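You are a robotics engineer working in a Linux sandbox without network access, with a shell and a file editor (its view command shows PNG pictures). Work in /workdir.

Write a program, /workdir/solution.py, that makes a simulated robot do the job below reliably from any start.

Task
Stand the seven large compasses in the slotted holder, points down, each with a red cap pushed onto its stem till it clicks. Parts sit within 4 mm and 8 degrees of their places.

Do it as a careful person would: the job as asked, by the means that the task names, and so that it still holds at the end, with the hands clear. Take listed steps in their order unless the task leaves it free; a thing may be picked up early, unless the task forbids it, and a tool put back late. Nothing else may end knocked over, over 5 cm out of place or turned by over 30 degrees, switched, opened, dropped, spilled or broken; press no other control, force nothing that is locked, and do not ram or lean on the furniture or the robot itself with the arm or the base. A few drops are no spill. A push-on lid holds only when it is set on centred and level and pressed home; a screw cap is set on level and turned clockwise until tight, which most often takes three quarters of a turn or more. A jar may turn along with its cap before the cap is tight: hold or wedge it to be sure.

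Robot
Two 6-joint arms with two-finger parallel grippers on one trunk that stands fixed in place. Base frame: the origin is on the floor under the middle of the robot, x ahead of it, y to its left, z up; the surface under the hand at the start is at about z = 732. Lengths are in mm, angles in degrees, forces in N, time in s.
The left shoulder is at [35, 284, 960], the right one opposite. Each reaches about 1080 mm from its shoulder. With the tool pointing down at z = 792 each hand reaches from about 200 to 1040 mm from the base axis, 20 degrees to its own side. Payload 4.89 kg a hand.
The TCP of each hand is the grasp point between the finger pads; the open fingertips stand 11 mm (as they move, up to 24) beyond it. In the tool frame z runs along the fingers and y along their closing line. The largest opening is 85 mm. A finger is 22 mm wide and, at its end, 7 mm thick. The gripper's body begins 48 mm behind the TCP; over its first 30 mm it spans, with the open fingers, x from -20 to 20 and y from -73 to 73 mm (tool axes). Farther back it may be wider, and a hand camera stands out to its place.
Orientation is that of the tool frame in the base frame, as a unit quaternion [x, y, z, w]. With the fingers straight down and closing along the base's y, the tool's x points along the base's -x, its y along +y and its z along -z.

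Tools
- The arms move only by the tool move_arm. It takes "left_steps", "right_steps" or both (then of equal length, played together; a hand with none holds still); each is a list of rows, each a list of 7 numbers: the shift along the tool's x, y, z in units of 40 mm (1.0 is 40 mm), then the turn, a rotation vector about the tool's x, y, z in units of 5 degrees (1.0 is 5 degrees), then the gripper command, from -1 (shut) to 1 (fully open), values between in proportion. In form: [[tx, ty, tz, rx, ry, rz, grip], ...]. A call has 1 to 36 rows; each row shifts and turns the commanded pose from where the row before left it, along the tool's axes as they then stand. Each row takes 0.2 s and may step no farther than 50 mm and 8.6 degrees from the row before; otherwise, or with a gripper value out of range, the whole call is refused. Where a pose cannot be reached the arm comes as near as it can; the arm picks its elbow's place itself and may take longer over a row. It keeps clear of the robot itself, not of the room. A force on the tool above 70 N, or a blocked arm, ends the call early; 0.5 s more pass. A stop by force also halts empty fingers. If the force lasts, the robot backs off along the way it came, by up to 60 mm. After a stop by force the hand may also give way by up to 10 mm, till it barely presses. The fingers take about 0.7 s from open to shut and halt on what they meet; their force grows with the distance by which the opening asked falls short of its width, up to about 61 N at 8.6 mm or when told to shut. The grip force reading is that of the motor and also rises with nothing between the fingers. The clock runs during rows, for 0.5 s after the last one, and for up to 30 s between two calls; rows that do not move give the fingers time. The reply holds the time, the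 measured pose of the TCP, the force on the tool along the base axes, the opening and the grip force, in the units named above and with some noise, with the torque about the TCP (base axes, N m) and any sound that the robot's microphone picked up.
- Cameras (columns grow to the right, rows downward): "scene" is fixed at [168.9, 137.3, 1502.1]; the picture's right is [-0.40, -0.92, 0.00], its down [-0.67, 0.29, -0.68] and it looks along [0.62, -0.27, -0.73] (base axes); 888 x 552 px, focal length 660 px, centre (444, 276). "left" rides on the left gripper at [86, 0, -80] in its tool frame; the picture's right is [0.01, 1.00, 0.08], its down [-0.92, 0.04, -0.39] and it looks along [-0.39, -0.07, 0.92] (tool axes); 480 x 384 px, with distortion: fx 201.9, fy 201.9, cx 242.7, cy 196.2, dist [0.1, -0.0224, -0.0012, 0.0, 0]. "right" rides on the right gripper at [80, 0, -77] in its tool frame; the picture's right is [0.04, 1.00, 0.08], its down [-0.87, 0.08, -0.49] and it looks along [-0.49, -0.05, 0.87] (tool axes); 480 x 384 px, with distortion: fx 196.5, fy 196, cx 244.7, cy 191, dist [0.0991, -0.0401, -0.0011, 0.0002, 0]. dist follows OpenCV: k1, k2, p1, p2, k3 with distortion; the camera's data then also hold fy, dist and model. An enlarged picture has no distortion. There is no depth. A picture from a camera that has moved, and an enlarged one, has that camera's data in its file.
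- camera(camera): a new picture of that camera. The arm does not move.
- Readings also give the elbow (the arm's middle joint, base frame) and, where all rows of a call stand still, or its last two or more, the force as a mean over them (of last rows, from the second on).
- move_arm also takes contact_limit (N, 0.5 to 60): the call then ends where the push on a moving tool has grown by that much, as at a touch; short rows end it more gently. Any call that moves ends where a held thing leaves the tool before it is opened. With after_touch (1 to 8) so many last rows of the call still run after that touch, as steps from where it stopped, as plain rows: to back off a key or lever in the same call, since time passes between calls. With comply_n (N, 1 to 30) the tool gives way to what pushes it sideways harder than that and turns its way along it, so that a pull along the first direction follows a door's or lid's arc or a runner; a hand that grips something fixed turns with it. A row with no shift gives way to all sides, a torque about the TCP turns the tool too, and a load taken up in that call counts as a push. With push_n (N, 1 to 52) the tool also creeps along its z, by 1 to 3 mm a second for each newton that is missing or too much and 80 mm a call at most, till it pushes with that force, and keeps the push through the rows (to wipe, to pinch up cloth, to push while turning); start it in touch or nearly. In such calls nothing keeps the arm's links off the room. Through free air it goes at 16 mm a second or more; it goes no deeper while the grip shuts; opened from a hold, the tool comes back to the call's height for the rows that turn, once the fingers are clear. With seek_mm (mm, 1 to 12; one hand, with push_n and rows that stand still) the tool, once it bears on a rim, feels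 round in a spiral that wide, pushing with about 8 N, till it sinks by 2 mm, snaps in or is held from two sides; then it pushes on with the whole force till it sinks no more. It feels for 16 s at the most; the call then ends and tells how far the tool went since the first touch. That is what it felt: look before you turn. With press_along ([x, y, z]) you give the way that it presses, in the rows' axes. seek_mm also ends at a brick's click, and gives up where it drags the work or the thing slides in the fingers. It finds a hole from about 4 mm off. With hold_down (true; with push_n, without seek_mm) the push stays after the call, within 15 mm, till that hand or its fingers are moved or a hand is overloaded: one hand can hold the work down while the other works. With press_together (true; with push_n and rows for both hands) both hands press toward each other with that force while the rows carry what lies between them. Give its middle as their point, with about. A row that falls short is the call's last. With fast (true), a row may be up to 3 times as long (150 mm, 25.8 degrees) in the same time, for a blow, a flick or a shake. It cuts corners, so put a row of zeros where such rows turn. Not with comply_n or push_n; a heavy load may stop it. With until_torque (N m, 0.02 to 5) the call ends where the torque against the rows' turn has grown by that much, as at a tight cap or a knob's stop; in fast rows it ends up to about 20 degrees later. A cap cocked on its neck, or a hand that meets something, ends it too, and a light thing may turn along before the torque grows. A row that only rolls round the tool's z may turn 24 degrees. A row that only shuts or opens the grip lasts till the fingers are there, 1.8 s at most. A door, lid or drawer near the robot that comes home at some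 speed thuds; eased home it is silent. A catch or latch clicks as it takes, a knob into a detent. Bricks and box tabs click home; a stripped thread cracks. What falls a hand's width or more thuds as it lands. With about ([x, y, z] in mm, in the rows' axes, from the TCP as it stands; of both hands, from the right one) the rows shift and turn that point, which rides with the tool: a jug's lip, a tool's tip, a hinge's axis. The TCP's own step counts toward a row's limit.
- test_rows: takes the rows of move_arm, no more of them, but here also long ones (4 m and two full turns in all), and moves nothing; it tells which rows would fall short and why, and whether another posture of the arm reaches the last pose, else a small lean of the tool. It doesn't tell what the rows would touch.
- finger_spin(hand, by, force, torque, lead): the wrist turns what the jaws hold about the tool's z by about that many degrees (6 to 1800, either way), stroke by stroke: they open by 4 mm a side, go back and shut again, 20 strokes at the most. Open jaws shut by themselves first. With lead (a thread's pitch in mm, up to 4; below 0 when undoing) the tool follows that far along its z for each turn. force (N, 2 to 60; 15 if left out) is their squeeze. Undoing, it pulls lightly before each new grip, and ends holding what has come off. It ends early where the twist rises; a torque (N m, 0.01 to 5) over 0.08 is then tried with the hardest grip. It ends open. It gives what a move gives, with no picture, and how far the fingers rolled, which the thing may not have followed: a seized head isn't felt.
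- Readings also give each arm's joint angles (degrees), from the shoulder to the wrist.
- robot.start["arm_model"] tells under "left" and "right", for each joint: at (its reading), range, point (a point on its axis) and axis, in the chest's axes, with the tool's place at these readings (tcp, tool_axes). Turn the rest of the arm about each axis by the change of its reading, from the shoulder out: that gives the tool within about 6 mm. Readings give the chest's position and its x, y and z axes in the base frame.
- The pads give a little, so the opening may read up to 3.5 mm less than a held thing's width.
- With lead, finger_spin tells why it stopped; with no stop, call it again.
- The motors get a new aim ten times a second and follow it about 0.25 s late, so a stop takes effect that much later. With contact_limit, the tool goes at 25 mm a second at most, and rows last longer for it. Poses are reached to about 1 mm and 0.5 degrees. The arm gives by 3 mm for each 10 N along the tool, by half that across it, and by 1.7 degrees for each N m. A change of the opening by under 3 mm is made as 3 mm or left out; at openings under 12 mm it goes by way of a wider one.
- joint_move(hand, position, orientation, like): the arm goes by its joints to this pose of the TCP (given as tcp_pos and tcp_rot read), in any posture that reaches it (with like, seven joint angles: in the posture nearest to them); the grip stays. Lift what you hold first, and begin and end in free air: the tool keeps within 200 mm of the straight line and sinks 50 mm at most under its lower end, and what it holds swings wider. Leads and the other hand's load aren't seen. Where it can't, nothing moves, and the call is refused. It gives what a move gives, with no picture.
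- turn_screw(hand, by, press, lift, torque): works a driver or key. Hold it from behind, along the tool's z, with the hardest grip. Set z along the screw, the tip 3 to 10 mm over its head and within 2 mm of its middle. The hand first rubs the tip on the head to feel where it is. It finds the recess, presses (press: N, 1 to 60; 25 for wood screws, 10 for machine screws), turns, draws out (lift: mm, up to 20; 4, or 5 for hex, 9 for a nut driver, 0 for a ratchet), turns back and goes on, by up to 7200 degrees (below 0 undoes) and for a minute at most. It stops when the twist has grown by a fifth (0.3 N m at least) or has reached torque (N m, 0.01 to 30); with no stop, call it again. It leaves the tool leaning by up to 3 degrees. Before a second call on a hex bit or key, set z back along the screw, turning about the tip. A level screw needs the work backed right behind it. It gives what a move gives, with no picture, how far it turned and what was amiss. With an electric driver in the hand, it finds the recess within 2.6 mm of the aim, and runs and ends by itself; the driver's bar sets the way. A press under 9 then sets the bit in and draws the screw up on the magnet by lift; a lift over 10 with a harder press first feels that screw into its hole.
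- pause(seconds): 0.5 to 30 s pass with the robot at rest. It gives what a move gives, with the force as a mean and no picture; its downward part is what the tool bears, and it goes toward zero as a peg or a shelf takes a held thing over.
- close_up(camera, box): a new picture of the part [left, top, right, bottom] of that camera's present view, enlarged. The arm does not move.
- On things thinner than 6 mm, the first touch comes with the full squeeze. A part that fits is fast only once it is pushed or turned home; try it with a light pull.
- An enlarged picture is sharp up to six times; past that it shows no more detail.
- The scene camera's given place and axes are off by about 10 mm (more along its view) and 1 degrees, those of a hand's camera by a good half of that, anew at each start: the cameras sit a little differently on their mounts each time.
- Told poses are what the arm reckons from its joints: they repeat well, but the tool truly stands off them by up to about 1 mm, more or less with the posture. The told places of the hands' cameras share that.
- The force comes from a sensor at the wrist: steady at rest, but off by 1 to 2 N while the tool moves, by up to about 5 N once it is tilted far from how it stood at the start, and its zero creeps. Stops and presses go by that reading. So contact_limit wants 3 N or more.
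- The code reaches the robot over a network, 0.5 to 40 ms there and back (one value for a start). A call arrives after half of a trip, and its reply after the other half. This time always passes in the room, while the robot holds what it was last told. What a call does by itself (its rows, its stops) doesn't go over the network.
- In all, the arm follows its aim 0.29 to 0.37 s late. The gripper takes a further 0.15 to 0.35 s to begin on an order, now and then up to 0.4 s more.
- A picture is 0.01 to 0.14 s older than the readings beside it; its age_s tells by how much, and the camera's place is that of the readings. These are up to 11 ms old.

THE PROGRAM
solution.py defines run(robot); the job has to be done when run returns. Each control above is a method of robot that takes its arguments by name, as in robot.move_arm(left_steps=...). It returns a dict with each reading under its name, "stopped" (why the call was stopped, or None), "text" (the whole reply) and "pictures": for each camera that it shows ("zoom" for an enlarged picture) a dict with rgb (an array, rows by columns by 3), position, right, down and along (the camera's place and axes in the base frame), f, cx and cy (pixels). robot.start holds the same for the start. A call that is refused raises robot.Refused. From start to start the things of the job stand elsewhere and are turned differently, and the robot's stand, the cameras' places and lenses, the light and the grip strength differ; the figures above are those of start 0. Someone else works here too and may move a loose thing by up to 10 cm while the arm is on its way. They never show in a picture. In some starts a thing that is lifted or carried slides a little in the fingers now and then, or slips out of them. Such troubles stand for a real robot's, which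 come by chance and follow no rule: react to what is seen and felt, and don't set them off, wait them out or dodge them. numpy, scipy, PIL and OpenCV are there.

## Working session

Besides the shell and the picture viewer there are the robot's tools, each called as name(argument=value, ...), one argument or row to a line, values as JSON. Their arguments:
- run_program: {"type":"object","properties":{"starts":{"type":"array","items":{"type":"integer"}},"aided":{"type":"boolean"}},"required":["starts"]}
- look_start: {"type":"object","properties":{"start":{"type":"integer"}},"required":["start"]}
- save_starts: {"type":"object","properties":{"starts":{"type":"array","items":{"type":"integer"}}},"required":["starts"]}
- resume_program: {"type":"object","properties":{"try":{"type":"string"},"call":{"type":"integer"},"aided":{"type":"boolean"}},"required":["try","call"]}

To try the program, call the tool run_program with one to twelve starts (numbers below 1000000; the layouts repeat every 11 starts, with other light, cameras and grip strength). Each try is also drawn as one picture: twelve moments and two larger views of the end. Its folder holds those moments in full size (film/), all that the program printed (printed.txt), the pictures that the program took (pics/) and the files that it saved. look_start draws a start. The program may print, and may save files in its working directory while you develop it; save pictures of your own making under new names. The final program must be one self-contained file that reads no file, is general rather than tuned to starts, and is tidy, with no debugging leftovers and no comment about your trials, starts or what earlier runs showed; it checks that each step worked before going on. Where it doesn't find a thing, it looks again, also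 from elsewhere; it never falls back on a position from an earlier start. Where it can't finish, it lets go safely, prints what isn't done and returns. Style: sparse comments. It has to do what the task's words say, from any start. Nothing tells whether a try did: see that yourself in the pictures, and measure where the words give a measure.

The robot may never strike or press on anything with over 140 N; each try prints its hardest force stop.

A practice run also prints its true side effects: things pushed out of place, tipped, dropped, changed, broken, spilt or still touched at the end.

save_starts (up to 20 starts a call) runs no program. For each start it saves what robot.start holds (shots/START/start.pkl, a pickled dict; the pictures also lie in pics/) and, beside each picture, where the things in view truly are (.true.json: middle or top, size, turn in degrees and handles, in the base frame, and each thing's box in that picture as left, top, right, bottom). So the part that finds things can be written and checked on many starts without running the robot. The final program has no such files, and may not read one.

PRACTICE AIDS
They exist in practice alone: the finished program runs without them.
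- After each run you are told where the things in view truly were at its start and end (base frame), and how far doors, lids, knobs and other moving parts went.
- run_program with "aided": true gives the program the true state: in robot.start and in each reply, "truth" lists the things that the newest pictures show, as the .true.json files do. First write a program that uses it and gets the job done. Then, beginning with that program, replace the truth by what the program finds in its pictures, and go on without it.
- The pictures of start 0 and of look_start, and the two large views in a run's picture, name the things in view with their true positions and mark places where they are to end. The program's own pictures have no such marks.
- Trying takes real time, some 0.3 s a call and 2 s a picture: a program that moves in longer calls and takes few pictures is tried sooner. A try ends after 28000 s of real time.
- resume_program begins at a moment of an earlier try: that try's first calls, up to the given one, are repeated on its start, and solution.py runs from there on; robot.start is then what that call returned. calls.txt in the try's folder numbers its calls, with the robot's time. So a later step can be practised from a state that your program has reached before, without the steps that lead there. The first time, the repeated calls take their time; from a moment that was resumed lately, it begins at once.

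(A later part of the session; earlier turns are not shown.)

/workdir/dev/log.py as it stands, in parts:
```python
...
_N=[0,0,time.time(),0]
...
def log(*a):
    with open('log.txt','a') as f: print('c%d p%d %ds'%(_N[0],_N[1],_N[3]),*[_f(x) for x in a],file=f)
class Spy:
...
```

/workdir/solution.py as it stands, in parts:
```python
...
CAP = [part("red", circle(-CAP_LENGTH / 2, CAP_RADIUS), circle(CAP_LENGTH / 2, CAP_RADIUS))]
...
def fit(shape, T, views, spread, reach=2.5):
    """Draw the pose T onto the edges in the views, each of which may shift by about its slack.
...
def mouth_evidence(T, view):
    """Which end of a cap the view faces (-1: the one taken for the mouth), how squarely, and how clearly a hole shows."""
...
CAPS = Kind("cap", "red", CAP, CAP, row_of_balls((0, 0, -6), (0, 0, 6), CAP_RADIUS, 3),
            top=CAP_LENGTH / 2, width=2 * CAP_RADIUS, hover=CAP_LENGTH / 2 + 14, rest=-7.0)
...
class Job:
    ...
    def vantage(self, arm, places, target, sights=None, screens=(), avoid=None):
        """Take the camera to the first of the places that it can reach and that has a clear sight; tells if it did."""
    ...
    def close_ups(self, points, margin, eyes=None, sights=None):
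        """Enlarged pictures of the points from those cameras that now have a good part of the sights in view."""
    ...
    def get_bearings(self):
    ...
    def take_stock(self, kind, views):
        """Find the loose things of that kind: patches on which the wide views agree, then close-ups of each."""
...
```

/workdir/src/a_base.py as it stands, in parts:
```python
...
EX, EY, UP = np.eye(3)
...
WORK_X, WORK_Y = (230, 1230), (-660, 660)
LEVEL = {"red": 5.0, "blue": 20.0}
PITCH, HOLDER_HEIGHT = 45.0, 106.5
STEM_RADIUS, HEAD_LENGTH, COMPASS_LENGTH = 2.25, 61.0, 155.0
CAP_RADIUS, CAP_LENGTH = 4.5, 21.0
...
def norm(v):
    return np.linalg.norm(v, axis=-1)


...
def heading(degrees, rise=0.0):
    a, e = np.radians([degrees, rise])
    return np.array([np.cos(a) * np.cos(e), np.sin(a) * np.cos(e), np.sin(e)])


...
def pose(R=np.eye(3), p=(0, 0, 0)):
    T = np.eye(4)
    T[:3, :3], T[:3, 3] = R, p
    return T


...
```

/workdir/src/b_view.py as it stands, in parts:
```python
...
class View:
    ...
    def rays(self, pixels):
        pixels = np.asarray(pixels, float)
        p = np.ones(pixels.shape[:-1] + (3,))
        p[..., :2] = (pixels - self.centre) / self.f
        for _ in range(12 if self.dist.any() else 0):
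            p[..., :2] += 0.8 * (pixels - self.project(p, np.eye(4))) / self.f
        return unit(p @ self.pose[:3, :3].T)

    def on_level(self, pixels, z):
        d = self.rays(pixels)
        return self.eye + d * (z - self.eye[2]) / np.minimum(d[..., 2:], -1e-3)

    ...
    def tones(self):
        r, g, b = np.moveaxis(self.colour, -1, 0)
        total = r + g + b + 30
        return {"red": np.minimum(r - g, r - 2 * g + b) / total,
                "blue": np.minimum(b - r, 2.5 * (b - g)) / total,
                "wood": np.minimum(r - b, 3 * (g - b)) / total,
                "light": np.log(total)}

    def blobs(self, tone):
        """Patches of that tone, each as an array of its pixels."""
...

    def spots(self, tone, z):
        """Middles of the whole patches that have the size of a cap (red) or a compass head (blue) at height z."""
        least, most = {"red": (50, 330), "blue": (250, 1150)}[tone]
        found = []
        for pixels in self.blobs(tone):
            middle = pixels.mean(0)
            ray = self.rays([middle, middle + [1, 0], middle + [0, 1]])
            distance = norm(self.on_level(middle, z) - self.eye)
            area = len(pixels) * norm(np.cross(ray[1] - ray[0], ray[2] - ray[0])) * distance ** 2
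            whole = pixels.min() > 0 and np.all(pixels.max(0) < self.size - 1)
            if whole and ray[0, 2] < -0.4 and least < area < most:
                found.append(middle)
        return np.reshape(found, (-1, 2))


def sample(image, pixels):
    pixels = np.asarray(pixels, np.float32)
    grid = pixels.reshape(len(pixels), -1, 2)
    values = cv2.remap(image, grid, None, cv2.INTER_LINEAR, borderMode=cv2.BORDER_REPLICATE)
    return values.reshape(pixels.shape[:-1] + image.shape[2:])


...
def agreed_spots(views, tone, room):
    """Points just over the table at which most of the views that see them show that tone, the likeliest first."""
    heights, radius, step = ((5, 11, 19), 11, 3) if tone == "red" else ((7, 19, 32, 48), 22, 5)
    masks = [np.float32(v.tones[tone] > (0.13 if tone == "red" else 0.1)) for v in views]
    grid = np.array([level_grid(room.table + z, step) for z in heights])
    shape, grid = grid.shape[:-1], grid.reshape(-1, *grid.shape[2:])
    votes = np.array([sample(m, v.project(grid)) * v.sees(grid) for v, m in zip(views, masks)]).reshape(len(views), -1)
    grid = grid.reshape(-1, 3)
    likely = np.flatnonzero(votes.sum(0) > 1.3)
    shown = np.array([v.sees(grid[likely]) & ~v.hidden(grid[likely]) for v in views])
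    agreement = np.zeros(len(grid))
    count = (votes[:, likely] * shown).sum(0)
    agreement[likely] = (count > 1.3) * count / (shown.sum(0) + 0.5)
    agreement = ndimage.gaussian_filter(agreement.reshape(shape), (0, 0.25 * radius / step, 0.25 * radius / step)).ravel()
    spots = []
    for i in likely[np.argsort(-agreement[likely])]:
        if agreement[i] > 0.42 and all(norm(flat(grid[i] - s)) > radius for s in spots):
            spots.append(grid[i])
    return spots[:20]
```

```bash
cd /workdir && cat src/f_job.py dev/log.py dev/exp3.py dev/expbase.py
```

```text
# ---------------------------------------------------------------- the job

class Setback(Exception):
    """A step did not work out; the job looks again and goes on from what it finds."""


class Job:
    def __init__(self, robot):
        self.robot = robot
        readings = dict(robot.start)
        self.arms = [Arm(robot, name, readings) for name in ("right", "left")]
        self.scene = Eye(robot, "scene")
        self.eyes = [self.scene] + [arm.eye for arm in self.arms]
        self.room = Room()
        self.planner = Planner(self.room, self.arms)
        self.capped = np.zeros(COUNT, bool)
        self.things = []
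        self.overview = []

    # ---- moving

    def other(self, arm):
        return self.arms[arm is self.arms[0]]

    def checked(self, arm, reply):
        if arm.load is not None and arm.width < 2.5:
            raise Setback("the thing left the fingers")
        if reply["stopped"]:
            raise Setback(reply["stopped"])
        return reply

    def travel(self, arm, goal):
        other = self.other(arm)
        way = self.room.route(arm, goal, other.balls())
        if way is None and other.load is None and norm(other.joints - other.home_joints) > 3:
            back = self.room.route(other, other.home, arm.balls())
            if back is not None:
                self.checked(other, other.sweep(back, other.home))
                way = self.room.route(arm, goal, other.balls())
        if way is None:
            raise Setback("no clear way")
        self.checked(arm, arm.sweep(way, goal))
        off = untwist(inv(arm.pose) @ goal)
        if norm(off[:3]) > 6 or norm(off[3:]) > 3:
            raise Setback("the arm fell short")

    def vantage(self, arm, places, target, sights=None, screens=(), avoid=None):
        """Take the camera to the first of the places that it can reach and that has a clear sight; tells if it did."""
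        other = self.other(arm)
        avoid = other.balls() if avoid is None else np.vstack([avoid, other.balls()])
        sights = np.reshape(target if sights is None else sights, (-1, 3))
        for place in places:
            if norm(place - arm.chain.base) > 1150 or any(s(place, sights).any() for s in (self.room.scenery.hide, *screens)):
                continue
            for T, q in arm.aims(place, target)[:5]:
                if self.room.gap(arm, q, arm.span) > TRAVEL_GAP and ball_gap(arm.balls(q), avoid) > 50:
                    way = self.room.route(arm, T, other.balls())
                    if way is not None:
                        self.checked(arm, arm.sweep(way, T))
                        return True
        return False

    # ---- looking

    def screens(self, eye):
        return [self.room.scenery.hide] + [s for arm in self.arms for s in arm.screens(eye)]

    def wide(self, eye):
        view = eye.wide()
        view.screens = self.screens(view.eye)
        return view

    def close_ups(self, points, margin, eyes=None, sights=None):
        """Enlarged pictures of the points from those cameras that now have a good part of the sights in view."""
        views = []
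        sights = np.reshape(points if sights is None else sights, (-1, 3))
        for eye in eyes or self.eyes:
            preview = eye.preview()
            preview.screens = self.screens(preview.eye)
            if np.mean(preview.sees(sights, 6) & ~preview.hidden(sights)) > 0.4 and preview.scale(sights[0]) > 0.25:
                views.append(eye.zoom(points, margin))
                views[-1].screens = preview.screens
        return views

    def tour(self, arm, stops):
        views = []
        for place, target, yaw in stops:
            z = unit(target - place)
            T = frame(place, z, np.cross(heading(yaw), z)) @ turn(EX, -12) @ inv(arm.eye.bracket)
            way = self.room.route(arm, T, self.other(arm).balls())
            if way is not None:
                self.checked(arm, arm.sweep(way, T))
                views.append(self.wide(arm.eye))
        self.travel(arm, arm.home)
        return views + [self.wide(arm.eye)]

    def look_round(self, attempt=0):
        """Wide pictures from all cameras; each attempt takes them from other places."""
        random = np.random.default_rng(attempt)
        views = []
        for arm in self.arms:
            side = np.array([1, np.sign(arm.chain.base[1]), 1])
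            ground = self.room.table * UP
            views += self.tour(arm, [(side * place + ground + min(attempt, 1) * random.uniform(-60, 60, 3) * [1, 1, 0.3],
                                      side * [*target, 0] + ground, side[1] * yaw) for place, target, yaw in TOUR])
        return views + [self.wide(self.scene)]

    def get_bearings(self):
        for arm in self.arms:
            self.checked(arm, arm.shift(max(0, arm.home[2, 3] - arm.pose[2, 3]) * UP))
        self.travel(self.arms[1], self.arms[1].home)
        views = []
        for attempt in range(3):
            views += self.look_round(attempt)
            for eye in self.eyes:
                balance(eye, [v for v in views if v.camera is eye], TABLE_GUESS)
            table, tracks = calibrate(views, TABLE_GUESS)
            if table is None:
                continue
            score, holder = find_holder(views, table)
            log("cal", table, len(tracks), score, [untwist(e.mount) for e in self.eyes])
            if score < 0.02:
                continue
            front = np.mean([t[0][2] for _, t in tracks], 0) - holder[:3, 3]
            holder = holder @ turn(UP, 180 * (front @ holder[:3, 1] < 0))
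            leaflet = find_leaflet(views, holder)
            self.room.furnish(holder, leaflet)
            holder = self.measure_holder()
            if holder is not None:
                self.room.furnish(holder, leaflet)
                for view in views:
                    view.screens[0] = self.room.scenery.hide
                self.overview = views
                log("holder", holder[:3, 3], holder[:3, 0], holder[2, 3] - table)
                return True
            self.room.__init__()
        return False

    def measure_holder(self):
        holder = self.room.holder
        slots = apply(holder, np.outer(SLOT_X, EX) + UP)
        views = [v for half in (slots[:3], slots[-3:]) for v in self.close_ups(half, 16, [self.scene])]
        for half in (slots[:3], slots[-3:]):
            arm = min(self.arms, key=lambda a: norm(half[1] - a.chain.base))
            places = [half[1] + holder[:3, :3] @ heading(90 + a, 55) * 230 for a in (0, 30, -30, 60, -60)]
            if self.vantage(arm, places, half[1]):
                views += self.close_ups(half, 16, [arm.eye])
        for reach in (5, 2):
            holder, shares = fit(SLOTS, holder, views, [5, 5, 5, 0.01, 0.01, 2], reach)
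        log("holder fit", shares, [v.shift for v in views])
        return holder if np.sum(shares > 0.6) >= 2 else None

    def guesses(self, kind, middle, tilted=False):
        yaws = range(0, 360 if kind is COMPASSES or tilted else 180, 15 if tilted or kind is CAPS else 6)
        pitches = (-60, -30, -12, 12, 30, 60, 85) if kind is COMPASSES else (25, 55, 90)
        rolls = (0, 45, 90, 135) if kind is COMPASSES else (0,)
        return [lying(kind, middle, *angles) for angles in itertools.product(yaws, *((pitches, rolls) if tilted else ()))]

    def settle(self, kind, T, views, tilt):
        """Fit a loose thing; gives its pose, or None if the pictures don't bear it out."""
        for view in views:
            view.shift = np.zeros(3)
        if kind is COMPASSES:
            T, shares = fit_compass(T, views, [4, 4, 4, tilt, 5, 2 * tilt])
        else:
            T, shares = fit(CAP, T, views, [4, 4, 4, tilt, 15, 0.01])
        shares = shares[~np.isnan(shares)]
        log("  settle", kind.name, T[:3, 3], T[:3, 2], shares)
        return (T, shares.mean()) if len(shares) and shares.mean() > 0.55 else (None, 0)

    def take_stock(self, kind, views):
        """Find the loose things of that kind: patches on which the wide views agree, then close-ups of each."""
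        self.things = [t for t in self.things if t.kind is not kind]
        for point in agreed_spots(views, kind.tone, self.room):
            known = [t for t in self.things if t.kind is kind]
            if any(norm(t.middle - point) < (20 if kind is COMPASSES else 8) for t in known):
                continue
            self.things.append(Thing(kind, lying(kind, point, 0)))
            if not self.identify(self.things[-1], point):
                self.things.pop()
        log("stock", kind.name, [t.middle.round() for t in self.things if t.kind is kind])

    def identify(self, thing, point):
        kind = thing.kind
        margin, radius = (75, 14) if kind is COMPASSES else (25, 8)
        sights = point + 4 * UP
        views = self.close_ups(point, margin, sights=sights)
        for arm in sorted(self.arms, key=lambda a: norm(point - a.chain.base)) * 2:
            if len(views) >= 2 and max(angle(views[0].eye - point, v.eye - point) for v in views) > 20:
                break
            places = [point + heading(a, e) * 260 for e in (65, 45) for a in range(0, 360, 45)]
            places = [p for p in places if all(angle(p - point, v.eye - point) > 25 for v in views)]
            if self.vantage(arm, sorted(places, key=lambda p: norm(p - arm.pose[:3, 3])), point, sights):
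                views += self.close_ups(point, margin, [arm.eye], sights)
        taken = [t.pose for t in self.things if t.kind is kind and t is not thing]
        best = 0
        for tilted in (False, True) if views else ():
            T, scores = locate(kind.shape, self.guesses(kind, point, tilted), views, radius, [15, 15, 8], taken)
            T, share = self.settle(kind, T, views, 12 if tilted else 0.5) if scores.max() > 0.5 else (None, 0)
            if share > best + 0.05:
                thing.pose, thing.views, best = T, views, share
            if best > 0.75:
                break
        return best > 0 and all(norm(t.middle - thing.middle) > 7 for t in self.things if t is not thing and t.kind is kind)

    def refresh(self, thing):
        """Look at the thing again with all cameras; a Setback if it is no longer about where it was."""
        kind = thing.kind
        sights = np.array([thing.ends[0], thing.middle]) + 5 * UP
        views = self.close_ups([thing.ends[0], 2 * thing.middle - thing.ends[0]], 18, sights=sights)
        taken = [t.pose for t in self.things if t.kind is kind and t is not thing]
        T, scores = locate(kind.shape, [thing.pose], views, 5, [5, 5, 2], taken) if views else (None, np.zeros(1))
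        T = self.settle(kind, T, views, 0.5)[0] if scores.max() > 0.5 else None
        if T is None:
            raise Setback(f"the {kind.name} is no longer where it was")
        thing.pose, thing.views = T, views

    def post_watcher(self, arm, kind, tool, home, also):
        """Put the free hand's camera where it sees, from the side, the place at which the thing goes in."""
        watcher = self.other(arm)
        hover = moved(tool, (kind.hover - kind.rest) * UP)
        stem_top = home[:3, 3] - kind.rest * UP
        heights = (-HEAD_LENGTH + 1, -20, 60) if kind is COMPASSES else (-12, -2, 5)
        if kind is CAPS:
            hover = moved(tool, (CAP_LENGTH / 2 + 3 - kind.rest) * UP)
        sights = stem_top + np.outer(heights, UP)
        avoid = np.vstack([arm.balls(arm.chain.solve(T)) for T in (tool, hover, *also)])
        screens = arm.screens(np.zeros(3), hover, round(kind.width))
        scene = self.scene.preview().eye
        lines = [unit(stem_top - arm.eye.preview(hover).eye) * (1 if kind is CAPS else 0.3)]
        if not any(s(scene, sights).any() for s in screens):
            lines.append(0.5 * unit(stem_top - scene))

        def blur(place):
            rays = [*lines, unit(stem_top - place) * 250 / norm(stem_top - place)]
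            return np.trace(np.linalg.inv(sum(np.eye(3) * (r @ r) - np.outer(r, r) for r in rays) + 1e-4 * np.eye(3))[:2, :2])

        places = [stem_top + heading(a, e) * d for a in range(0, 360, 15) for e in (18, 32, 48) for d in (240, 320, 420, 540)]
        places = [p for p in places if (p - stem_top) @ self.room.holder[:3, 1] > -20]
        if watcher.opening < OPEN:
            watcher.jaws(OPEN)
        ok = self.vantage(watcher, sorted(places, key=blur), sights.mean(0), sights, screens, avoid)
        log("watcher", ok, watcher.eye.preview().eye - stem_top, blur(watcher.eye.preview().eye), len(lines))

    # ---- handling

    def relief(self, thing):
        return Relief(thing, [t for t in self.things if t is not thing], self.room.table)

    def take(self, thing, grasp):
        """Pick the thing up; gives its pose in the tool frame."""
        arm, kind = grasp.arm, thing.kind
        arm.jaws(grasp.opening)
        self.travel(arm, grasp.ready)
        self.refresh(thing)
        again = self.planner.grasps(thing, self.relief(thing), [grasp.style], [arm])
        if not again:
            raise Setback("no room for the fingers")
        grasp = again[0]
        if grasp.opening != arm.opening:
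            arm.jaws(grasp.opening)
        own = [v.shift for v in thing.views if v.camera is arm.eye]
        offset = -own[0] if own else np.zeros(3)
        tool = moved(grasp.tool, offset)
        above = moved(tool, -(grasp.depth + 9) * grasp.inward)
        self.checked(arm, arm.line(above, 10))
        feel = 2.0 if kind is CAPS and grasp.depth < 6 else 0.0
        near = moved(tool, -3 * grasp.inward)
        reply = arm.follow(straight(above, near, 2, 2) + straight(near, moved(tool, feel * grasp.inward), 0.7, 2), contact_limit=3.5)
        depth = grasp.depth + (arm.pose[:3, 3] - tool[:3, 3]) @ grasp.inward
        log("take", kind.name, arm.name, grasp.style, grasp.opening, "depth", grasp.depth, depth, bool(reply["stopped"]), arm.force)
        if reply["stopped"]:
            if depth < min(grasp.depth - 2.2, 2.0):
                raise Setback("the fingers met something")
            arm.shift(-0.7 * grasp.inward)
        arm.jaws(0)
        hold = inv(moved(arm.pose, -offset)) @ thing.pose
        hold[1, 3] = 0
        low, high = (kind.width - 2.2, kind.width + 1.6) if not grasp.style[2] else (6, 24)
        log("  width", arm.width, arm.force)
        if not low < arm.width < high:
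            arm.jaws(grasp.opening)
            raise Setback(f"the fingers shut on {arm.width:.1f} mm")
        arm.load = place_balls(hold, kind.balls)
        self.things.remove(thing)
        lifted = moved(arm.pose, 14 * UP)
        self.checked(arm, arm.follow(straight(arm.pose, lifted, 5, 5) + straight(lifted, moved(lifted, -30 * tool[:3, 2]), 15, 5)))
        return hold

    def release(self, arm, width):
        arm.load = None
        arm.jaws(round(width) + 12)
        arm.shift(-22 * arm.pose[:3, 2] + 12 * UP, 10)

    def glance(self, arm, kind, hold):
        """How the thing sits in the fingers now, as the hand's own camera shows it."""
        T = arm.pose @ hold
        points = apply(T, [(0, 0, kind.top), (0, 0, kind.shape[-1][1][:, 2].min())])
        view = arm.eye.zoom(points, 16)
        view.screens, view.slack = self.screens(view.eye), 0.3
        pivot = pose(p=[-3, 0, 20])
        guesses = [view.tool @ pivot @ turn(EY, a) @ inv(pivot) @ hold for a in (0, 8, -8, 16, -16, 25, -25)]
        T, scores = locate(kind.shape, guesses[:1], [view], 8, [4, 4, 4])
        T, shares = fit(kind.shape, T, [view], [1, 1, 4, 4, 4, 4 if kind is COMPASSES else 0.01])
        log("  glance", scores, shares, untwist(inv(view.tool @ hold) @ T))
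        return hold

    def sight_compass(self, arm, hold, slot):
        """The pose of the held compass over its slot, from all cameras, each checked against the slots it sees."""
        T = arm.pose @ hold
        mouth = apply(self.room.holder, [SLOT_X[slot], 0, 1])
        line = apply(T, np.outer([-20, -50, -90, -140], UP))
        views = self.close_ups([*line, mouth], 14, [e for e in self.eyes if e is not arm.eye])
        for view in views:
            if fit(SLOTS, self.room.holder, [view], [0.01] * 6)[1][0] > 0.5:
                view.slack = 0.05
            else:
                view.shift = np.zeros(3)
        views += self.close_ups(line, 14, [arm.eye], line[:2])
        T, scores = locate(HEAD[1:], [T], views, 6, [3, 3, 3])
        T, shares = fit_compass(T, views, [3, 3, 3, 5, 5, 5])
        log("  sight", [v.camera.name[0] + str(v.slack) for v in views], scores, shares, untwist(inv(arm.pose @ hold) @ T), [v.shift for v in views])
        if np.sum(shares > 0.5) < min(2, len(views)):
            raise Setback("the compass does not show clearly")
        return T

    def stand(self, arm, hold, slot):
        """Put the held compass into the slot."""
        hold = self.glance(arm, COMPASSES, hold)
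        seating = self.planner.seating(arm, COMPASSES, hold, slot)
        if seating is None:
            raise Setback("the slot can't be reached with this hold")
        home = seating[2]
        hover = moved(home, COMPASSES.hover * UP)
        self.travel(arm, hover @ inv(hold))
        for _ in range(4):
            T = self.sight_compass(arm, hold, slot)
            hold = inv(arm.pose) @ T
            off = inv(hover) @ T
            tip = apply(off, [0, 0, -145])
            log("  off", tip[:2], untwist(off))
            if norm(tip[:2]) < 1.5 and norm(untwist(off)[3:]) < 1.5:
                break
            self.checked(arm, arm.line(hover @ inv(hold), 5, 2))

        def at(height):
            return moved(home, height * UP) @ inv(hold)

        entry = COMPASS_LENGTH - HEAD_LENGTH
        self.checked(arm, arm.line(at(entry + 3), 5, 2))
        reply = arm.follow(straight(at(entry + 3), at(entry - 25), 1.2, 2), contact_limit=3.5)
        log("  entry", (arm.pose @ hold)[2, 3] - home[2, 3] - entry, bool(reply["stopped"]), arm.force)
        reply = arm.follow(straight(arm.pose, at(5), 4, 2) + straight(at(5), at(-2), 0.8, 2), contact_limit=3.5)
        log("  down", (arm.pose @ hold)[2, 3] - home[2, 3], bool(reply["stopped"]), arm.force)
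        self.release(arm, COMPASSES.width)
        self.room.filled[slot] = True
        views = self.close_ups(apply(home, [(0, 0, 0), (0, 0, -61)]), 10)
        T, shares = fit(HEAD, home, views, [3, 3, 3, 5, 5, 8])
        log("  stands", untwist(inv(home) @ T), shares)

    def next_compass(self):
        things = [t for t in self.things if t.kind is COMPASSES]
        things.sort(key=lambda t: apply(inv(self.room.holder), t.middle)[1])
        styles = [(lean, roll, None) for lean in (12, 20, 28, 38, 48) for roll in range(-36, 37, 9)]
        options = [self.planner.grasps(t, self.relief(t), styles) for t in things]
        slots = list(np.flatnonzero(~self.room.filled))
        for _ in things:
            grasp, slot = self.planner.assign(things, options, slots)
            if grasp:
                return things[0], grasp, slot
            things, options = things[1:] + things[:1], options[1:] + options[:1]
        raise Setback("no compass can be taken")

    def one_compass(self):
        thing, grasp, slot = self.next_compass()
        hold = inv(grasp.tool) @ thing.pose
        cost, _, home = self.planner.seating(grasp.arm, COMPASSES, hold, slot)
        log("PLAN", thing.middle, grasp.arm.name, grasp.style, grasp.cost, cost, "slot", slot)
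        self.post_watcher(grasp.arm, COMPASSES, home @ inv(hold), home, [grasp.tool])
        self.stand(grasp.arm, self.take(thing, grasp), slot)


import time, pickle, traceback
np.set_printoptions(precision=2,suppress=True,linewidth=250)
_N=[0,0,time.time(),0]
def _f(x):
    if isinstance(x,(float,np.floating)): return '%.2f'%x
    if isinstance(x,(list,tuple)): return '['+' '.join(_f(y) for y in x)+']'
    if isinstance(x,np.ndarray): return _f(x.tolist())
    return str(x)
def log(*a):
    with open('log.txt','a') as f: print('c%d p%d %ds'%(_N[0],_N[1],_N[3]),*[_f(x) for x in a],file=f)
class Spy:
    def __init__(s,robot): s._r=robot; s.start=robot.start; s.Refused=robot.Refused
    def __getattr__(s,k):
        def call(**kw):
            r=getattr(s._r,k)(**kw); _N[0]+=1
            _N[1]+= 2 if k=='move_arm' and 0 else 1
            _N[3]=r.get('time_s',_N[3])
            extra=[l for l in r['text'].split('\n') if not l.startswith(('left','right','chest','time','taken')) and 'times; it has' not in l and 'as much as was asked' not in l]
            if extra: log('   TEXT',extra)
            return r
        return call
def run(robot):
    job=Job(Spy(robot))
    try:
        job.get_bearings()
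        job.take_stock(COMPASSES,job.overview)
        job.take_stock(CAPS,job.overview)
        for i in range(7): job.one_compass()
    except Exception: log(traceback.format_exc())
    pickle.dump(([(e.mount,e.white) for e in job.eyes],job.room.holder),open('cal.pkl','wb'))
    log('real',time.time()-_N[2])

import time,pickle,os
np.set_printoptions(precision=2,suppress=True,linewidth=170)
def log(*a):
    with open('log.txt','a') as f: print(*a,file=f)
def go(a,B):
    q0=a.joints;q1=a.chain.solve(B)
    n=int(np.abs(q1-q0).max()/1.0)+2
    Ts=[a.chain.forward(q) for q in np.linspace(q0,q1,n)]; Ts[-1]=B
    out=[];A=Ts[0]
    for T in Ts[1:]:
        v=untwist(inv(A)@T)
        if norm(v[:3])>25 or norm(v[3:])>5.5: out.append(T);A=T
    return a.follow(out+[B,B])
def look(a,eye,tgt,down,tip=-12):
    z=unit(np.array(tgt)-eye)
    return frame(eye,z,np.cross(down,z))@turn(EX,tip)@inv(a.eye.bracket@a.eye.mount)
def park(a): go(a,frame([430,330 if a.name=='left' else -290,1120],-UP,-EX))
def rep(tag,a,r):
    log(tag,r['stopped'],a.pose[:3,3],'F',a.force,'w',a.width,[l for l in r['text'].split('\n') if not l.startswith(('left','right','chest','time'))])
def setup(robot,tag):
    rd=dict(robot.start)
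    if 'arm_model' not in robot.start or 'left' not in robot.start['pictures']:
        robot.start=pickle.load(open(f'/workdir/shots/{tag}/start.pkl','rb'))
        now=rd; rd=dict(robot.start)
    else: now={}
    L,R=Arm(robot,'left',rd),Arm(robot,'right',rd); S=Eye(robot,'scene'); rd.update(now)
    eyes=[L.eye,R.eye,S]
    for a in(L,R): a.opening=0 if a.width<11 else min(a.width,85)
    fn=f'/workdir/dev/cal{tag}.pkl'
    if os.path.exists(fn):
        ms,table,H=pickle.load(open(fn,'rb'))
        for e,(m,w) in zip(eyes,ms): e.mount,e.white=m,w
        return L,R,S,table,H
    for a in(L,R): a.shift([0,0,1120-a.pose[2,3]])
    park(L); views=[]
    for a,sg in((R,-1),(L,1)):
        for eye,tgt,yaw in [((500,200,1190),(680,100,730),0),((750,150,1170),(850,50,730),0),((600,-80,1190),(750,0,730),-40),((820,330,1150),(750,50,730),-100),((380,0,1150),(750,100,730),20)]:
            T=look(a,np.array(eye)*[1,sg,1.],np.array(tgt)*[1,sg,1.],heading(yaw*sg))
            if a.chain.solve(T) is None: continue
            go(a,T); views.append(a.eye.wide())
        park(a)
    views+=[S.wide(),L.eye.first,R.eye.first]
    for c in eyes: balance(c,[v for v in views if v.camera is c],732)
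    table,tracks=calibrate(views,732); H=find_holder(views,table)[1]
    pickle.dump(([(e.mount,e.white) for e in eyes],table,H),open(f'cal{tag}.pkl','wb'))
    return L,R,S,table,H
def anylook(a,eye,tgt):
    best=None
    for roll in range(0,360,30):
        for tip in(0,-15,-30):
            for pan in(0,20,-20,35,-35):
                z=unit(tgt-eye)
                T=frame(eye,z,np.cross(-UP+.01*EX,z))@turn(UP,roll)@turn(EX,tip)@turn(EY,pan)@inv(a.eye.bracket@a.eye.mount)
                q=a.chain.solve(T)
                if q is None: continue
                b=a.chain.balls(q)
                if (b[:,2]-b[:,3]).min()<780: continue
                c=abs(pan)+abs(tip)*.5+.1*norm(q-a.joints)-min(a.chain.slack(q),20)-(T[2,3]-eye[2])*.2
                if best is None or c<best[0]: best=(c,T)
    return best[1]
```

```bash
cd /workdir && cat dev/lib.py dev/mont.py; ls runs/008_start0; tail -5 runs/008_start0/calls.txt; tail -40 runs/008_start0/log.txt; nproc; free -g
```

```text
import glob,json,os,sys,time,pickle
from PIL import Image
for f in sorted(glob.glob('/workdir/src/*.py')): exec(compile(open(f).read(),f,'exec'))
np.set_printoptions(precision=2,suppress=True,linewidth=170)
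def loadpic(f):
    d=json.load(open(f[:-4]+'.json')); d['rgb']=np.array(Image.open(f).convert('RGB')); return d
def log(*a): print(*a)
def montage(ims,cols,out='/tmp/m.png'):
    w=max(i.shape[1] for i in ims);h=max(i.shape[0] for i in ims)
    M=np.zeros((h*((len(ims)+cols-1)//cols),w*cols,3),np.uint8)
    for k,i in enumerate(ims): M[(k//cols)*h:(k//cols)*h+i.shape[0],(k%cols)*w:(k%cols)*w+i.shape[1]]=i
    Image.fromarray(M).save(out)
def ortho(v,o,a,b,ra,rb,s,g=5,gain=1):
    A,B=np.meshgrid(np.arange(ra[0],ra[1],1/s),np.arange(rb[0],rb[1],1/s))
    im=np.clip(sample(v.rgb,v.project(o+A[...,None]*a+B[...,None]*b))*float(gain),0,255).astype(np.uint8)
    for x in range(int(np.ceil(ra[0]/g))*g,int(ra[1]),g):
        for y in range(int(np.ceil(rb[0]/g))*g,int(rb[1]),g):
            cv2.drawMarker(im,(int(round((x-ra[0])*s)),int(round((y-rb[0])*s))),(255,0,255) if y else (255,255,0),cv2.MARKER_CROSS,4)
        if x%(2*g)==0: cv2.putText(im,str(x),(int((x-ra[0])*s)-8,10),0,0.35,(255,255,0))
    return im
def cams_of(tag):
    ms,table,H=pickle.load(open(f'/workdir/dev/cal{tag}.pkl','rb')); cs=[]
    for n,(m,w) in zip(('left','right','scene'),ms):
        c=Camera(n);c.mount=m;c.white=w;cs.append(c)
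    return (*cs,table,H)
def tri(obs):
    A=np.zeros((3,3));b=np.zeros(3)
    for v,uv in obs:
        d=v.rays(uv);M=np.eye(3)-np.outer(d,d);A+=M;b+=M@v.eye
    return np.linalg.solve(A,b)
def overlay(v,items,gain=1.3):
    im=np.clip(v.rgb*float(gain),0,255).astype(np.uint8)
    for shape,T in items:
        p,n,t=outline(shape,T,v)
        for x,y in np.round(v.project(apply(T,p))).astype(int): im[y,x]=(0,255,0)
    return im
import sys, numpy as np
from PIL import Image, ImageDraw
import os
cols=int(sys.argv[1]); fs=sys.argv[2:]
sc=float(os.environ.get('S',1))
ims=[Image.open(f).convert('RGB') for f in fs]
ims=[i.resize((int(i.width*sc),int(i.height*sc)),Image.LANCZOS) for i in ims]
w=max(i.width for i in ims);h=max(i.height for i in ims)
rows=(len(ims)+cols-1)//cols
M=Image.new('RGB',(w*cols,h*rows))
for k,i in enumerate(ims):
    ImageDraw.Draw(i).text((2,2),os.path.basename(fs[k])[:-4],fill=(255,255,0))
    M.paste(i,((k%cols)*w,(k//cols)*h))
M.save(os.environ.get('O','/tmp/m.png'))
cal.pkl
calls.txt
film
film.png
log.txt
pics
printed.txt
solution.py
310 435.6 s move_arm
311 437.0 s move_arm
312 437.0 s close_up
313 437.1 s close_up
314 437.1 s close_up
c230 p230 301s PLAN [986.03 -81.95 749.03] right [28 -9 None] 3.89 3.26 slot 6
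c231 p231 305s watcher True [103.23 385.30 129.95] 6.55 2
c236 p236 311s   settle compass [981.27 -122.31 749.27] [-0.10 -0.99 0.00] [0.80 0.88 0.90]
c238 p238 316s take compass right [28 -9 None] 15 depth 8.00 7.18 False [0.60 -1.50 0.40]
c239 p239 318s   width 4.70 [0.70 -1.70 0.10]
c241 p241 320s   glance [0.75] [0.96] [-0.86 0.01 -0.95 0.61 -0.79 4.14]
c245 p245 325s   sight [s0.05 l0.05 r0.7] [0.77 0.90 0.88] [0.74 0.95 0.91] [1.02 2.34 -1.72 -0.46 -0.14 -2.77] [[0.09 -0.12 0.16] [0.74 -0.09 -0.25] [0.48 1.66 -0.91]]
c245 p245 325s   off [0.66 2.30] [0.50 3.91 -0.65 -0.63 -0.08 -2.86]
c249 p249 326s   sight [s0.05 l0.05 r0.7] [0.78 0.91 0.85] [0.82 0.96 0.92] [-0.19 -0.53 0.03 0.07 0.04 1.11] [[0.11 -0.13 0.18] [0.65 -0.06 -0.24] [0.60 1.68 -1.15]]
c249 p249 326s   off [0.36 -1.01] [0.13 -0.67 -0.63 -0.14 -0.09 0.96]
c251 p251 333s   entry -24.40 False [-2.30 2.80 1.20]
c252 p252 339s   down 0.49 True [-2.50 2.40 1.90]
c257 p257 342s   stands [-0.45 -0.46 0.71 0.21 -0.21 3.22] [0.63 0.90 0.98]
c257 p257 342s PLAN [725.50 -86.44 749.85] left [20 -9 None] 4.12 0.03 slot 4
c259 p259 349s watcher True [-214.10 0.97 238.11] 6.47 2
c266 p266 363s   settle compass [723.18 -125.53 750.16] [-0.04 -1.00 -0.01] [0.93 0.92 0.83]
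c268 p268 368s take compass left [20 -9 None] 15 depth 8.00 7.55 False [-0.30 0.00 1.00]
c269 p269 370s   width 4.70 [-0.10 -0.20 1.40]
c271 p271 371s   glance [0.86] [0.98] [-1.94 -0.31 -0.36 2.34 -0.18 -1.25]
c275 p275 376s   sight [s0.05 r0.05 l0.7] [0.74 0.55 0.90] [0.88 0.75 0.96] [0.89 2.18 -0.33 -1.38 -0.20 -1.74] [[-0.12 -0.20 0.17] [0.01 -0.55 -0.04] [2.54 0.51 0.03]]
c275 p275 376s   off [0.36 -1.26] [0.59 1.51 -0.68 -1.09 0.07 -1.99]
c279 p279 378s   sight [s0.05 r0.7 l0.7] [0.69 0.54 0.87] [0.85 0.85 0.96] [-0.45 -0.45 1.00 0.47 0.27 1.26] [[-0.12 -0.17 0.17] [0.02 0.48 0.35] [2.04 0.85 0.45]]
c279 p279 378s   off [0.32 0.46] [-0.08 -0.49 0.58 0.38 -0.16 1.15]
c281 p281 385s   entry -24.91 False [2.40 -0.30 1.40]
c282 p282 390s   down 1.59 True [2.90 -0.70 1.80]
c287 p287 393s   stands [-1.35 -0.58 0.89 0.14 -0.53 2.30] [0.47 0.76 0.95]
c287 p287 393s PLAN [768.15 -73.35 750.03] left [20 -9 None] 4.09 0.21 slot 5
c288 p288 397s watcher True [-213.72 -0.37 237.89] 6.55 2
c292 p292 403s   settle compass [762.84 -112.72 749.59] [-0.12 -0.99 -0.00] [0.91 0.81]
c294 p294 408s take compass left [20 -9 None] 15 depth 8.00 7.79 False [0.10 -0.60 0.00]
c295 p295 409s   width 4.70 [0.30 -0.30 0.00]
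c297 p297 411s   glance [0.86] [0.89] [-1.51 -0.01 -0.69 2.88 0.16 -0.76]
c302 p302 420s   sight [s0.05 r0.7 l0.7] [0.74 0.54 0.90] [0.83 0.92 0.95] [0.49 2.27 0.13 -0.60 -0.26 0.92] [[-0.01 -0.18 0.16] [0.21 0.39 0.68] [2.29 1.21 0.54]]
c302 p302 420s   off [1.74 1.43] [1.58 2.07 -0.55 -0.26 -0.06 1.14]
c306 p306 421s   sight [s0.05 r0.7 l0.7] [0.75 0.52 0.87] [0.85 0.92 0.97] [-0.43 0.29 -0.11 -0.27 -0.16 -0.67] [[0.00 -0.17 0.17] [0.06 0.26 0.48] [2.02 1.19 0.39]]
c306 p306 421s   off [0.40 -0.80] [0.04 0.32 -0.29 -0.44 -0.15 -0.57]
c308 p308 428s   entry -24.38 False [3.00 -0.40 1.20]
c309 p309 434s   down 1.33 True [2.80 -0.70 1.50]
c314 p314 437s   stands [-1.61 -0.76 0.76 -0.33 -0.48 0.94] [0.54 0.48 0.96]
c314 p314 437s real 386.48
2
               total        used        free      shared  buff/cache   available
Mem:               3           0           3           0           0           3
Swap:              0           0           0
```

View /workdir/start0/pics/000_scene.png

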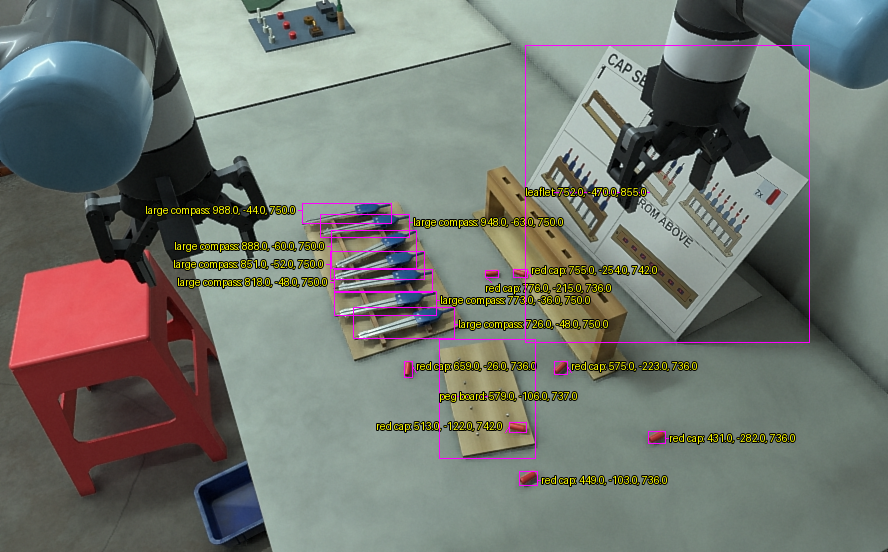

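```bash
cd /workdir && ls shots/0 shots/0/pics; python3 -c "
import json
for s in (0,1,4):
  d=json.load(open(f'shots/{s}/pics/000_scene.true.json'))
  d=d if isinstance(d,list) else d.get('things',d)
  for t in d:
    if 'cap' in str(t.get('name','')) or 'holder' in str(t.get('name','')) or 'leaf' in str(t.get('name','')): print(s,t)
"; cat runs/008_start0/printed.txt | head -30
```

```text
shots/0:
pics
start.pkl

shots/0/pics:
000_left.json
000_left.png
000_left.true.json
000_right.json
000_right.png
000_right.true.json
000_scene.json
000_scene.png
000_scene.true.json
0 {'name': 'red cap', 'centre': [659.0, -26.0, 736.0], 'size': [9.0, 9.0, 21.0], 'yaw': 152.0, 'tilt': 90, 'foot_top_z': [732.0, 741.0], 'box': [404, 361, 412, 377]}
0 {'name': 'red cap', 'centre': [776.0, -215.0, 736.0], 'size': [9.0, 9.0, 21.0], 'yaw': 75.0, 'tilt': 90, 'foot_top_z': [732.0, 741.0], 'box': [485, 270, 498, 277]}
0 {'name': 'red cap', 'centre': [449.0, -103.0, 736.0], 'size': [9.0, 9.0, 21.0], 'yaw': -83.0, 'tilt': 90, 'foot_top_z': [732.0, 741.0], 'box': [519, 471, 537, 485]}
0 {'name': 'red cap', 'centre': [575.0, -223.0, 736.0], 'size': [9.0, 9.0, 21.0], 'yaw': 111.0, 'tilt': 90, 'foot_top_z': [732.0, 741.0], 'box': [554, 361, 567, 374]}
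0 {'name': 'red cap', 'centre': [755.0, -254.0, 742.0], 'size': [9.0, 9.0, 21.0], 'yaw': -48.0, 'tilt': 90, 'foot_top_z': [736.0, 748.0], 'box': [513, 269, 527, 277]}
0 {'name': 'red cap', 'centre': [513.0, -122.0, 742.0], 'size': [9.0, 9.0, 21.0], 'yaw': 51.0, 'tilt': 90, 'foot_top_z': [738.0, 747.0], 'box': [509, 422, 526, 432]}
0 {'name': 'red cap', 'centre': [431.0, -282.0, 736.0], 'size': [9.0, 9.0, 21.0], 'yaw': 93.0, 'tilt': 90, 'foot_top_z': [732.0, 741.0], 'box': [648, 431, 665, 443]}
0 {'name': 'leaflet', 'centre': [752.0, -470.0, 855.0], 'size': [390.0, 179.0, 246.0], 'yaw': -174.0, 'tilt': 0, 'foot_top_z': [732.0, 978.0], 'box': [525, 45, 809, 342]}
1 {'name': 'red cap', 'centre': [665.0, -270.0, 725.0], 'size': [9.0, 9.0, 21.0], 'yaw': -99.0, 'tilt': 90, 'foot_top_z': [720.0, 729.0], 'box': [608, 245, 622, 254]}
1 {'name': 'red cap', 'centre': [791.0, -315.0, 725.0], 'size': [9.0, 9.0, 21.0], 'yaw': -69.0, 'tilt': 90, 'foot_top_z': [720.0, 729.0], 'box': [589, 169, 600, 181]}
1 {'name': 'red cap', 'centre': [669.0, -156.0, 725.0], 'size': [9.0, 9.0, 21.0], 'yaw': -34.0, 'tilt': 90, 'foot_top_z': [720.0, 729.0], 'box': [552, 276, 558, 289]}
1 {'name': 'red cap', 'centre': [828.0, -76.0, 725.0], 'size': [9.0, 9.0, 21.0], 'yaw': 54.0, 'tilt': 90, 'foot_top_z': [720.0, 729.0], 'box': [456, 224, 468, 230]}
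1 {'name': 'red cap', 'centre': [773.0, -242.0, 731.0], 'size': [9.0, 9.0, 21.0], 'yaw': 44.0, 'tilt': 90, 'foot_top_z': [726.0, 735.0], 'box': [558, 200, 572, 207]}
1 {'name': 'red cap', 'centre': [752.0, -17.0, 725.0], 'size': [9.0, 9.0, 21.0], 'yaw': -117.0, 'tilt': 90, 'foot_top_z': [720.0, 729.0], 'box': [449, 280, 462, 286]}
1 {'name': 'red cap', 'centre': [690.0, -117.0, 731.0], 'size': [9.0, 9.0, 21.0], 'yaw': 90.0, 'tilt': 90, 'foot_top_z': [726.0, 735.0], 'box': [523, 277, 536, 288]}
4 {'name': 'red cap', 'centre': [674.0, -37.0, 743.0], 'size': [9.0, 9.0, 21.0], 'yaw': 9.0, 'tilt': 90, 'foot_top_z': [739.0, 748.0], 'box': [402, 380, 415, 396]}
4 {'name': 'red cap', 'centre': [613.0, -57.0, 743.0], 'size': [9.0, 9.0, 21.0], 'yaw': -130.0, 'tilt': 90, 'foot_top_z': [739.0, 748.0], 'box': [433, 415, 450, 425]}
4 {'name': 'red cap', 'centre': [694.0, -91.0, 743.0], 'size': [9.0, 9.0, 21.0], 'yaw': 1.0, 'tilt': 90, 'foot_top_z': [739.0, 748.0], 'box': [434, 354, 446, 369]}
4 {'name': 'red cap', 'centre': [527.0, -51.0, 743.0], 'size': [9.0, 9.0, 21.0], 'yaw': 50.0, 'tilt': 90, 'foot_top_z': [739.0, 748.0], 'box': [457, 476, 474, 487]}
4 {'name': 'red cap', 'centre': [629.0, -257.0, 747.0], 'size': [9.0, 9.0, 21.0], 'yaw': 122.0, 'tilt': 64, 'foot_top_z': [737.0, 758.0], 'box': [560, 349, 576, 358]}
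4 {'name': 'red cap', 'centre': [532.0, -97.0, 743.0], 'size': [9.0, 9.0, 21.0], 'yaw': 107.0, 'tilt': 90, 'foot_top_z': [737.0, 749.0], 'box': [489, 455, 505, 472]}
4 {'name': 'red cap', 'centre': [523.0, -344.0, 743.0], 'size': [9.0, 9.0, 21.0], 'yaw': 127.0, 'tilt': 90, 'foot_top_z': [739.0, 748.0], 'box': [659, 387, 670, 403]}
4 {'name': 'leaflet', 'centre': [770.0, -456.0, 863.0], 'size': [393.0, 180.0, 248.0], 'yaw': 179.0, 'tilt': 0, 'foot_top_z': [739.0, 987.0], 'box': [522, 28, 811, 360]}
```

View /workdir/runs/008_start0/film.png

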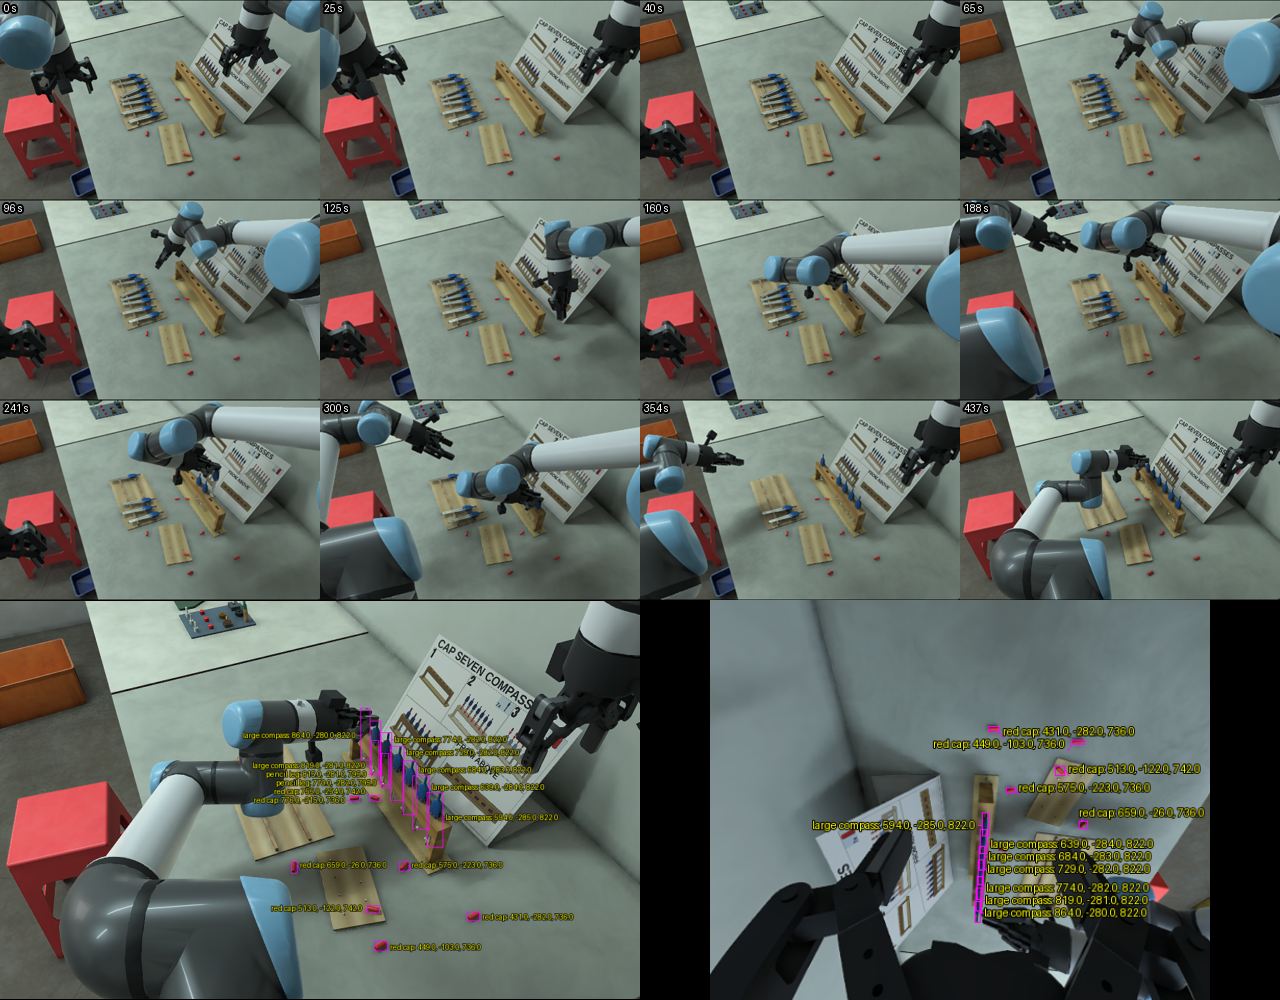

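```bash
cd /workdir && python3 - <<'E'
import re
p='src/b_view.py'; s=open(p).read()
old=s[s.index('    def spots(self, tone, z):'):s.index('def sample(image, pixels):')]
new='''    def area(self, pixels, z):
        """The size in square millimetres of a patch that lies at height z."""
        middle = pixels.mean(0)
        ray = self.rays([middle, middle + [1, 0], middle + [0, 1]])
        return len(pixels) * norm(np.cross(ray[1] - ray[0], ray[2] - ray[0])) * norm(self.on_level(middle, z) - self.eye) ** 2

    def spots(self, tone, z):
        """Middles of the whole patches that have the size of a cap (red) or a compass head (blue) at height z."""
        least, most = AREA[tone]
        whole = [p for p in self.blobs(tone) if p.min() > 0 and np.all(p.max(0) < self.size - 1)]
        return np.reshape([p.mean(0) for p in whole if self.rays(p.mean(0))[2] < -0.4 and least < self.area(p, z) < most], (-1, 2))

    def mask(self, tone, z):
        """The patches of that tone, but for those too large to be a few caps or heads."""
        mask = np.zeros(self.rgb.shape[:2], np.float32)
        for pixels in self.blobs(tone):
            mask[pixels[:, 1], pixels[:, 0]] = self.area(pixels, z) < 5 * AREA[tone][1]
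        return mask


'''
s=s.replace(old,new)
s=s.replace('''masks = [np.float32(v.tones[tone] > (0.13 if tone == "red" else 0.1)) for v in views]''','''masks = [v.mask(tone, room.table) for v in views]''')
open(p,'w').write(s)
p='src/a_base.py'; s=open(p).read()
s=s.replace('''LEVEL = {"red": 5.0, "blue": 20.0}
''','''LEVEL = {"red": 5.0, "blue": 20.0}
AREA = {"red": (50, 330), "blue": (250, 1150)}
''')
open(p,'w').write(s)
E
cat > dev/exp4.py <<'E'
def run(robot):
    job=Job(Spy(robot)); data=[]
    try:
        job.get_bearings()
        job.take_stock(CAPS,job.overview)
        for cap in job.things:
            data.append((cap.pose,[(v.camera.name,v.camera.white,v.rgb,v.pose,v.f,v.centre) for v in cap.views],'stock',job.things.index(cap)))
        for cap in job.things:
            for end in (1,-1):
                ax=end*cap.pose[:3,2]; yaw=np.degrees(np.arctan2(ax[1],ax[0]))
                ways=sorted([heading(yaw+a,e) for a in(0,15,-15,30,-30,45,-45) for e in(30,40,50,58)],key=lambda w:-w@ax)
                places=[cap.middle+w*d for w in ways for d in(190,260,330)]
                for arm in sorted(job.arms,key=lambda a:norm(cap.middle-a.chain.base)):
                    if job.vantage(arm,places,cap.middle,cap.middle+end*12*cap.pose[:3,2]):
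                        vs=job.close_ups(cap.ends,10,[arm.eye],cap.middle+5*UP)
                        T,sh=fit(CAP,cap.pose,cap.views+vs,[3,3,3,5,8,.01])
                        log('mouth',job.things.index(cap),end,arm.name,sh,[mouth_evidence(T,v) for v in vs])
                        data.append((T,[(v.camera.name,v.camera.white,v.rgb,v.pose,v.f,v.centre) for v in vs],'end',job.things.index(cap)))
                        break
    except Exception: log(traceback.format_exc())
    pickle.dump(data,open('mouth.pkl','wb'))
    log('real',time.time()-_N[2])
E
cat src/*.py dev/log.py dev/exp4.py > solution.py
```

```text
(no output)
```

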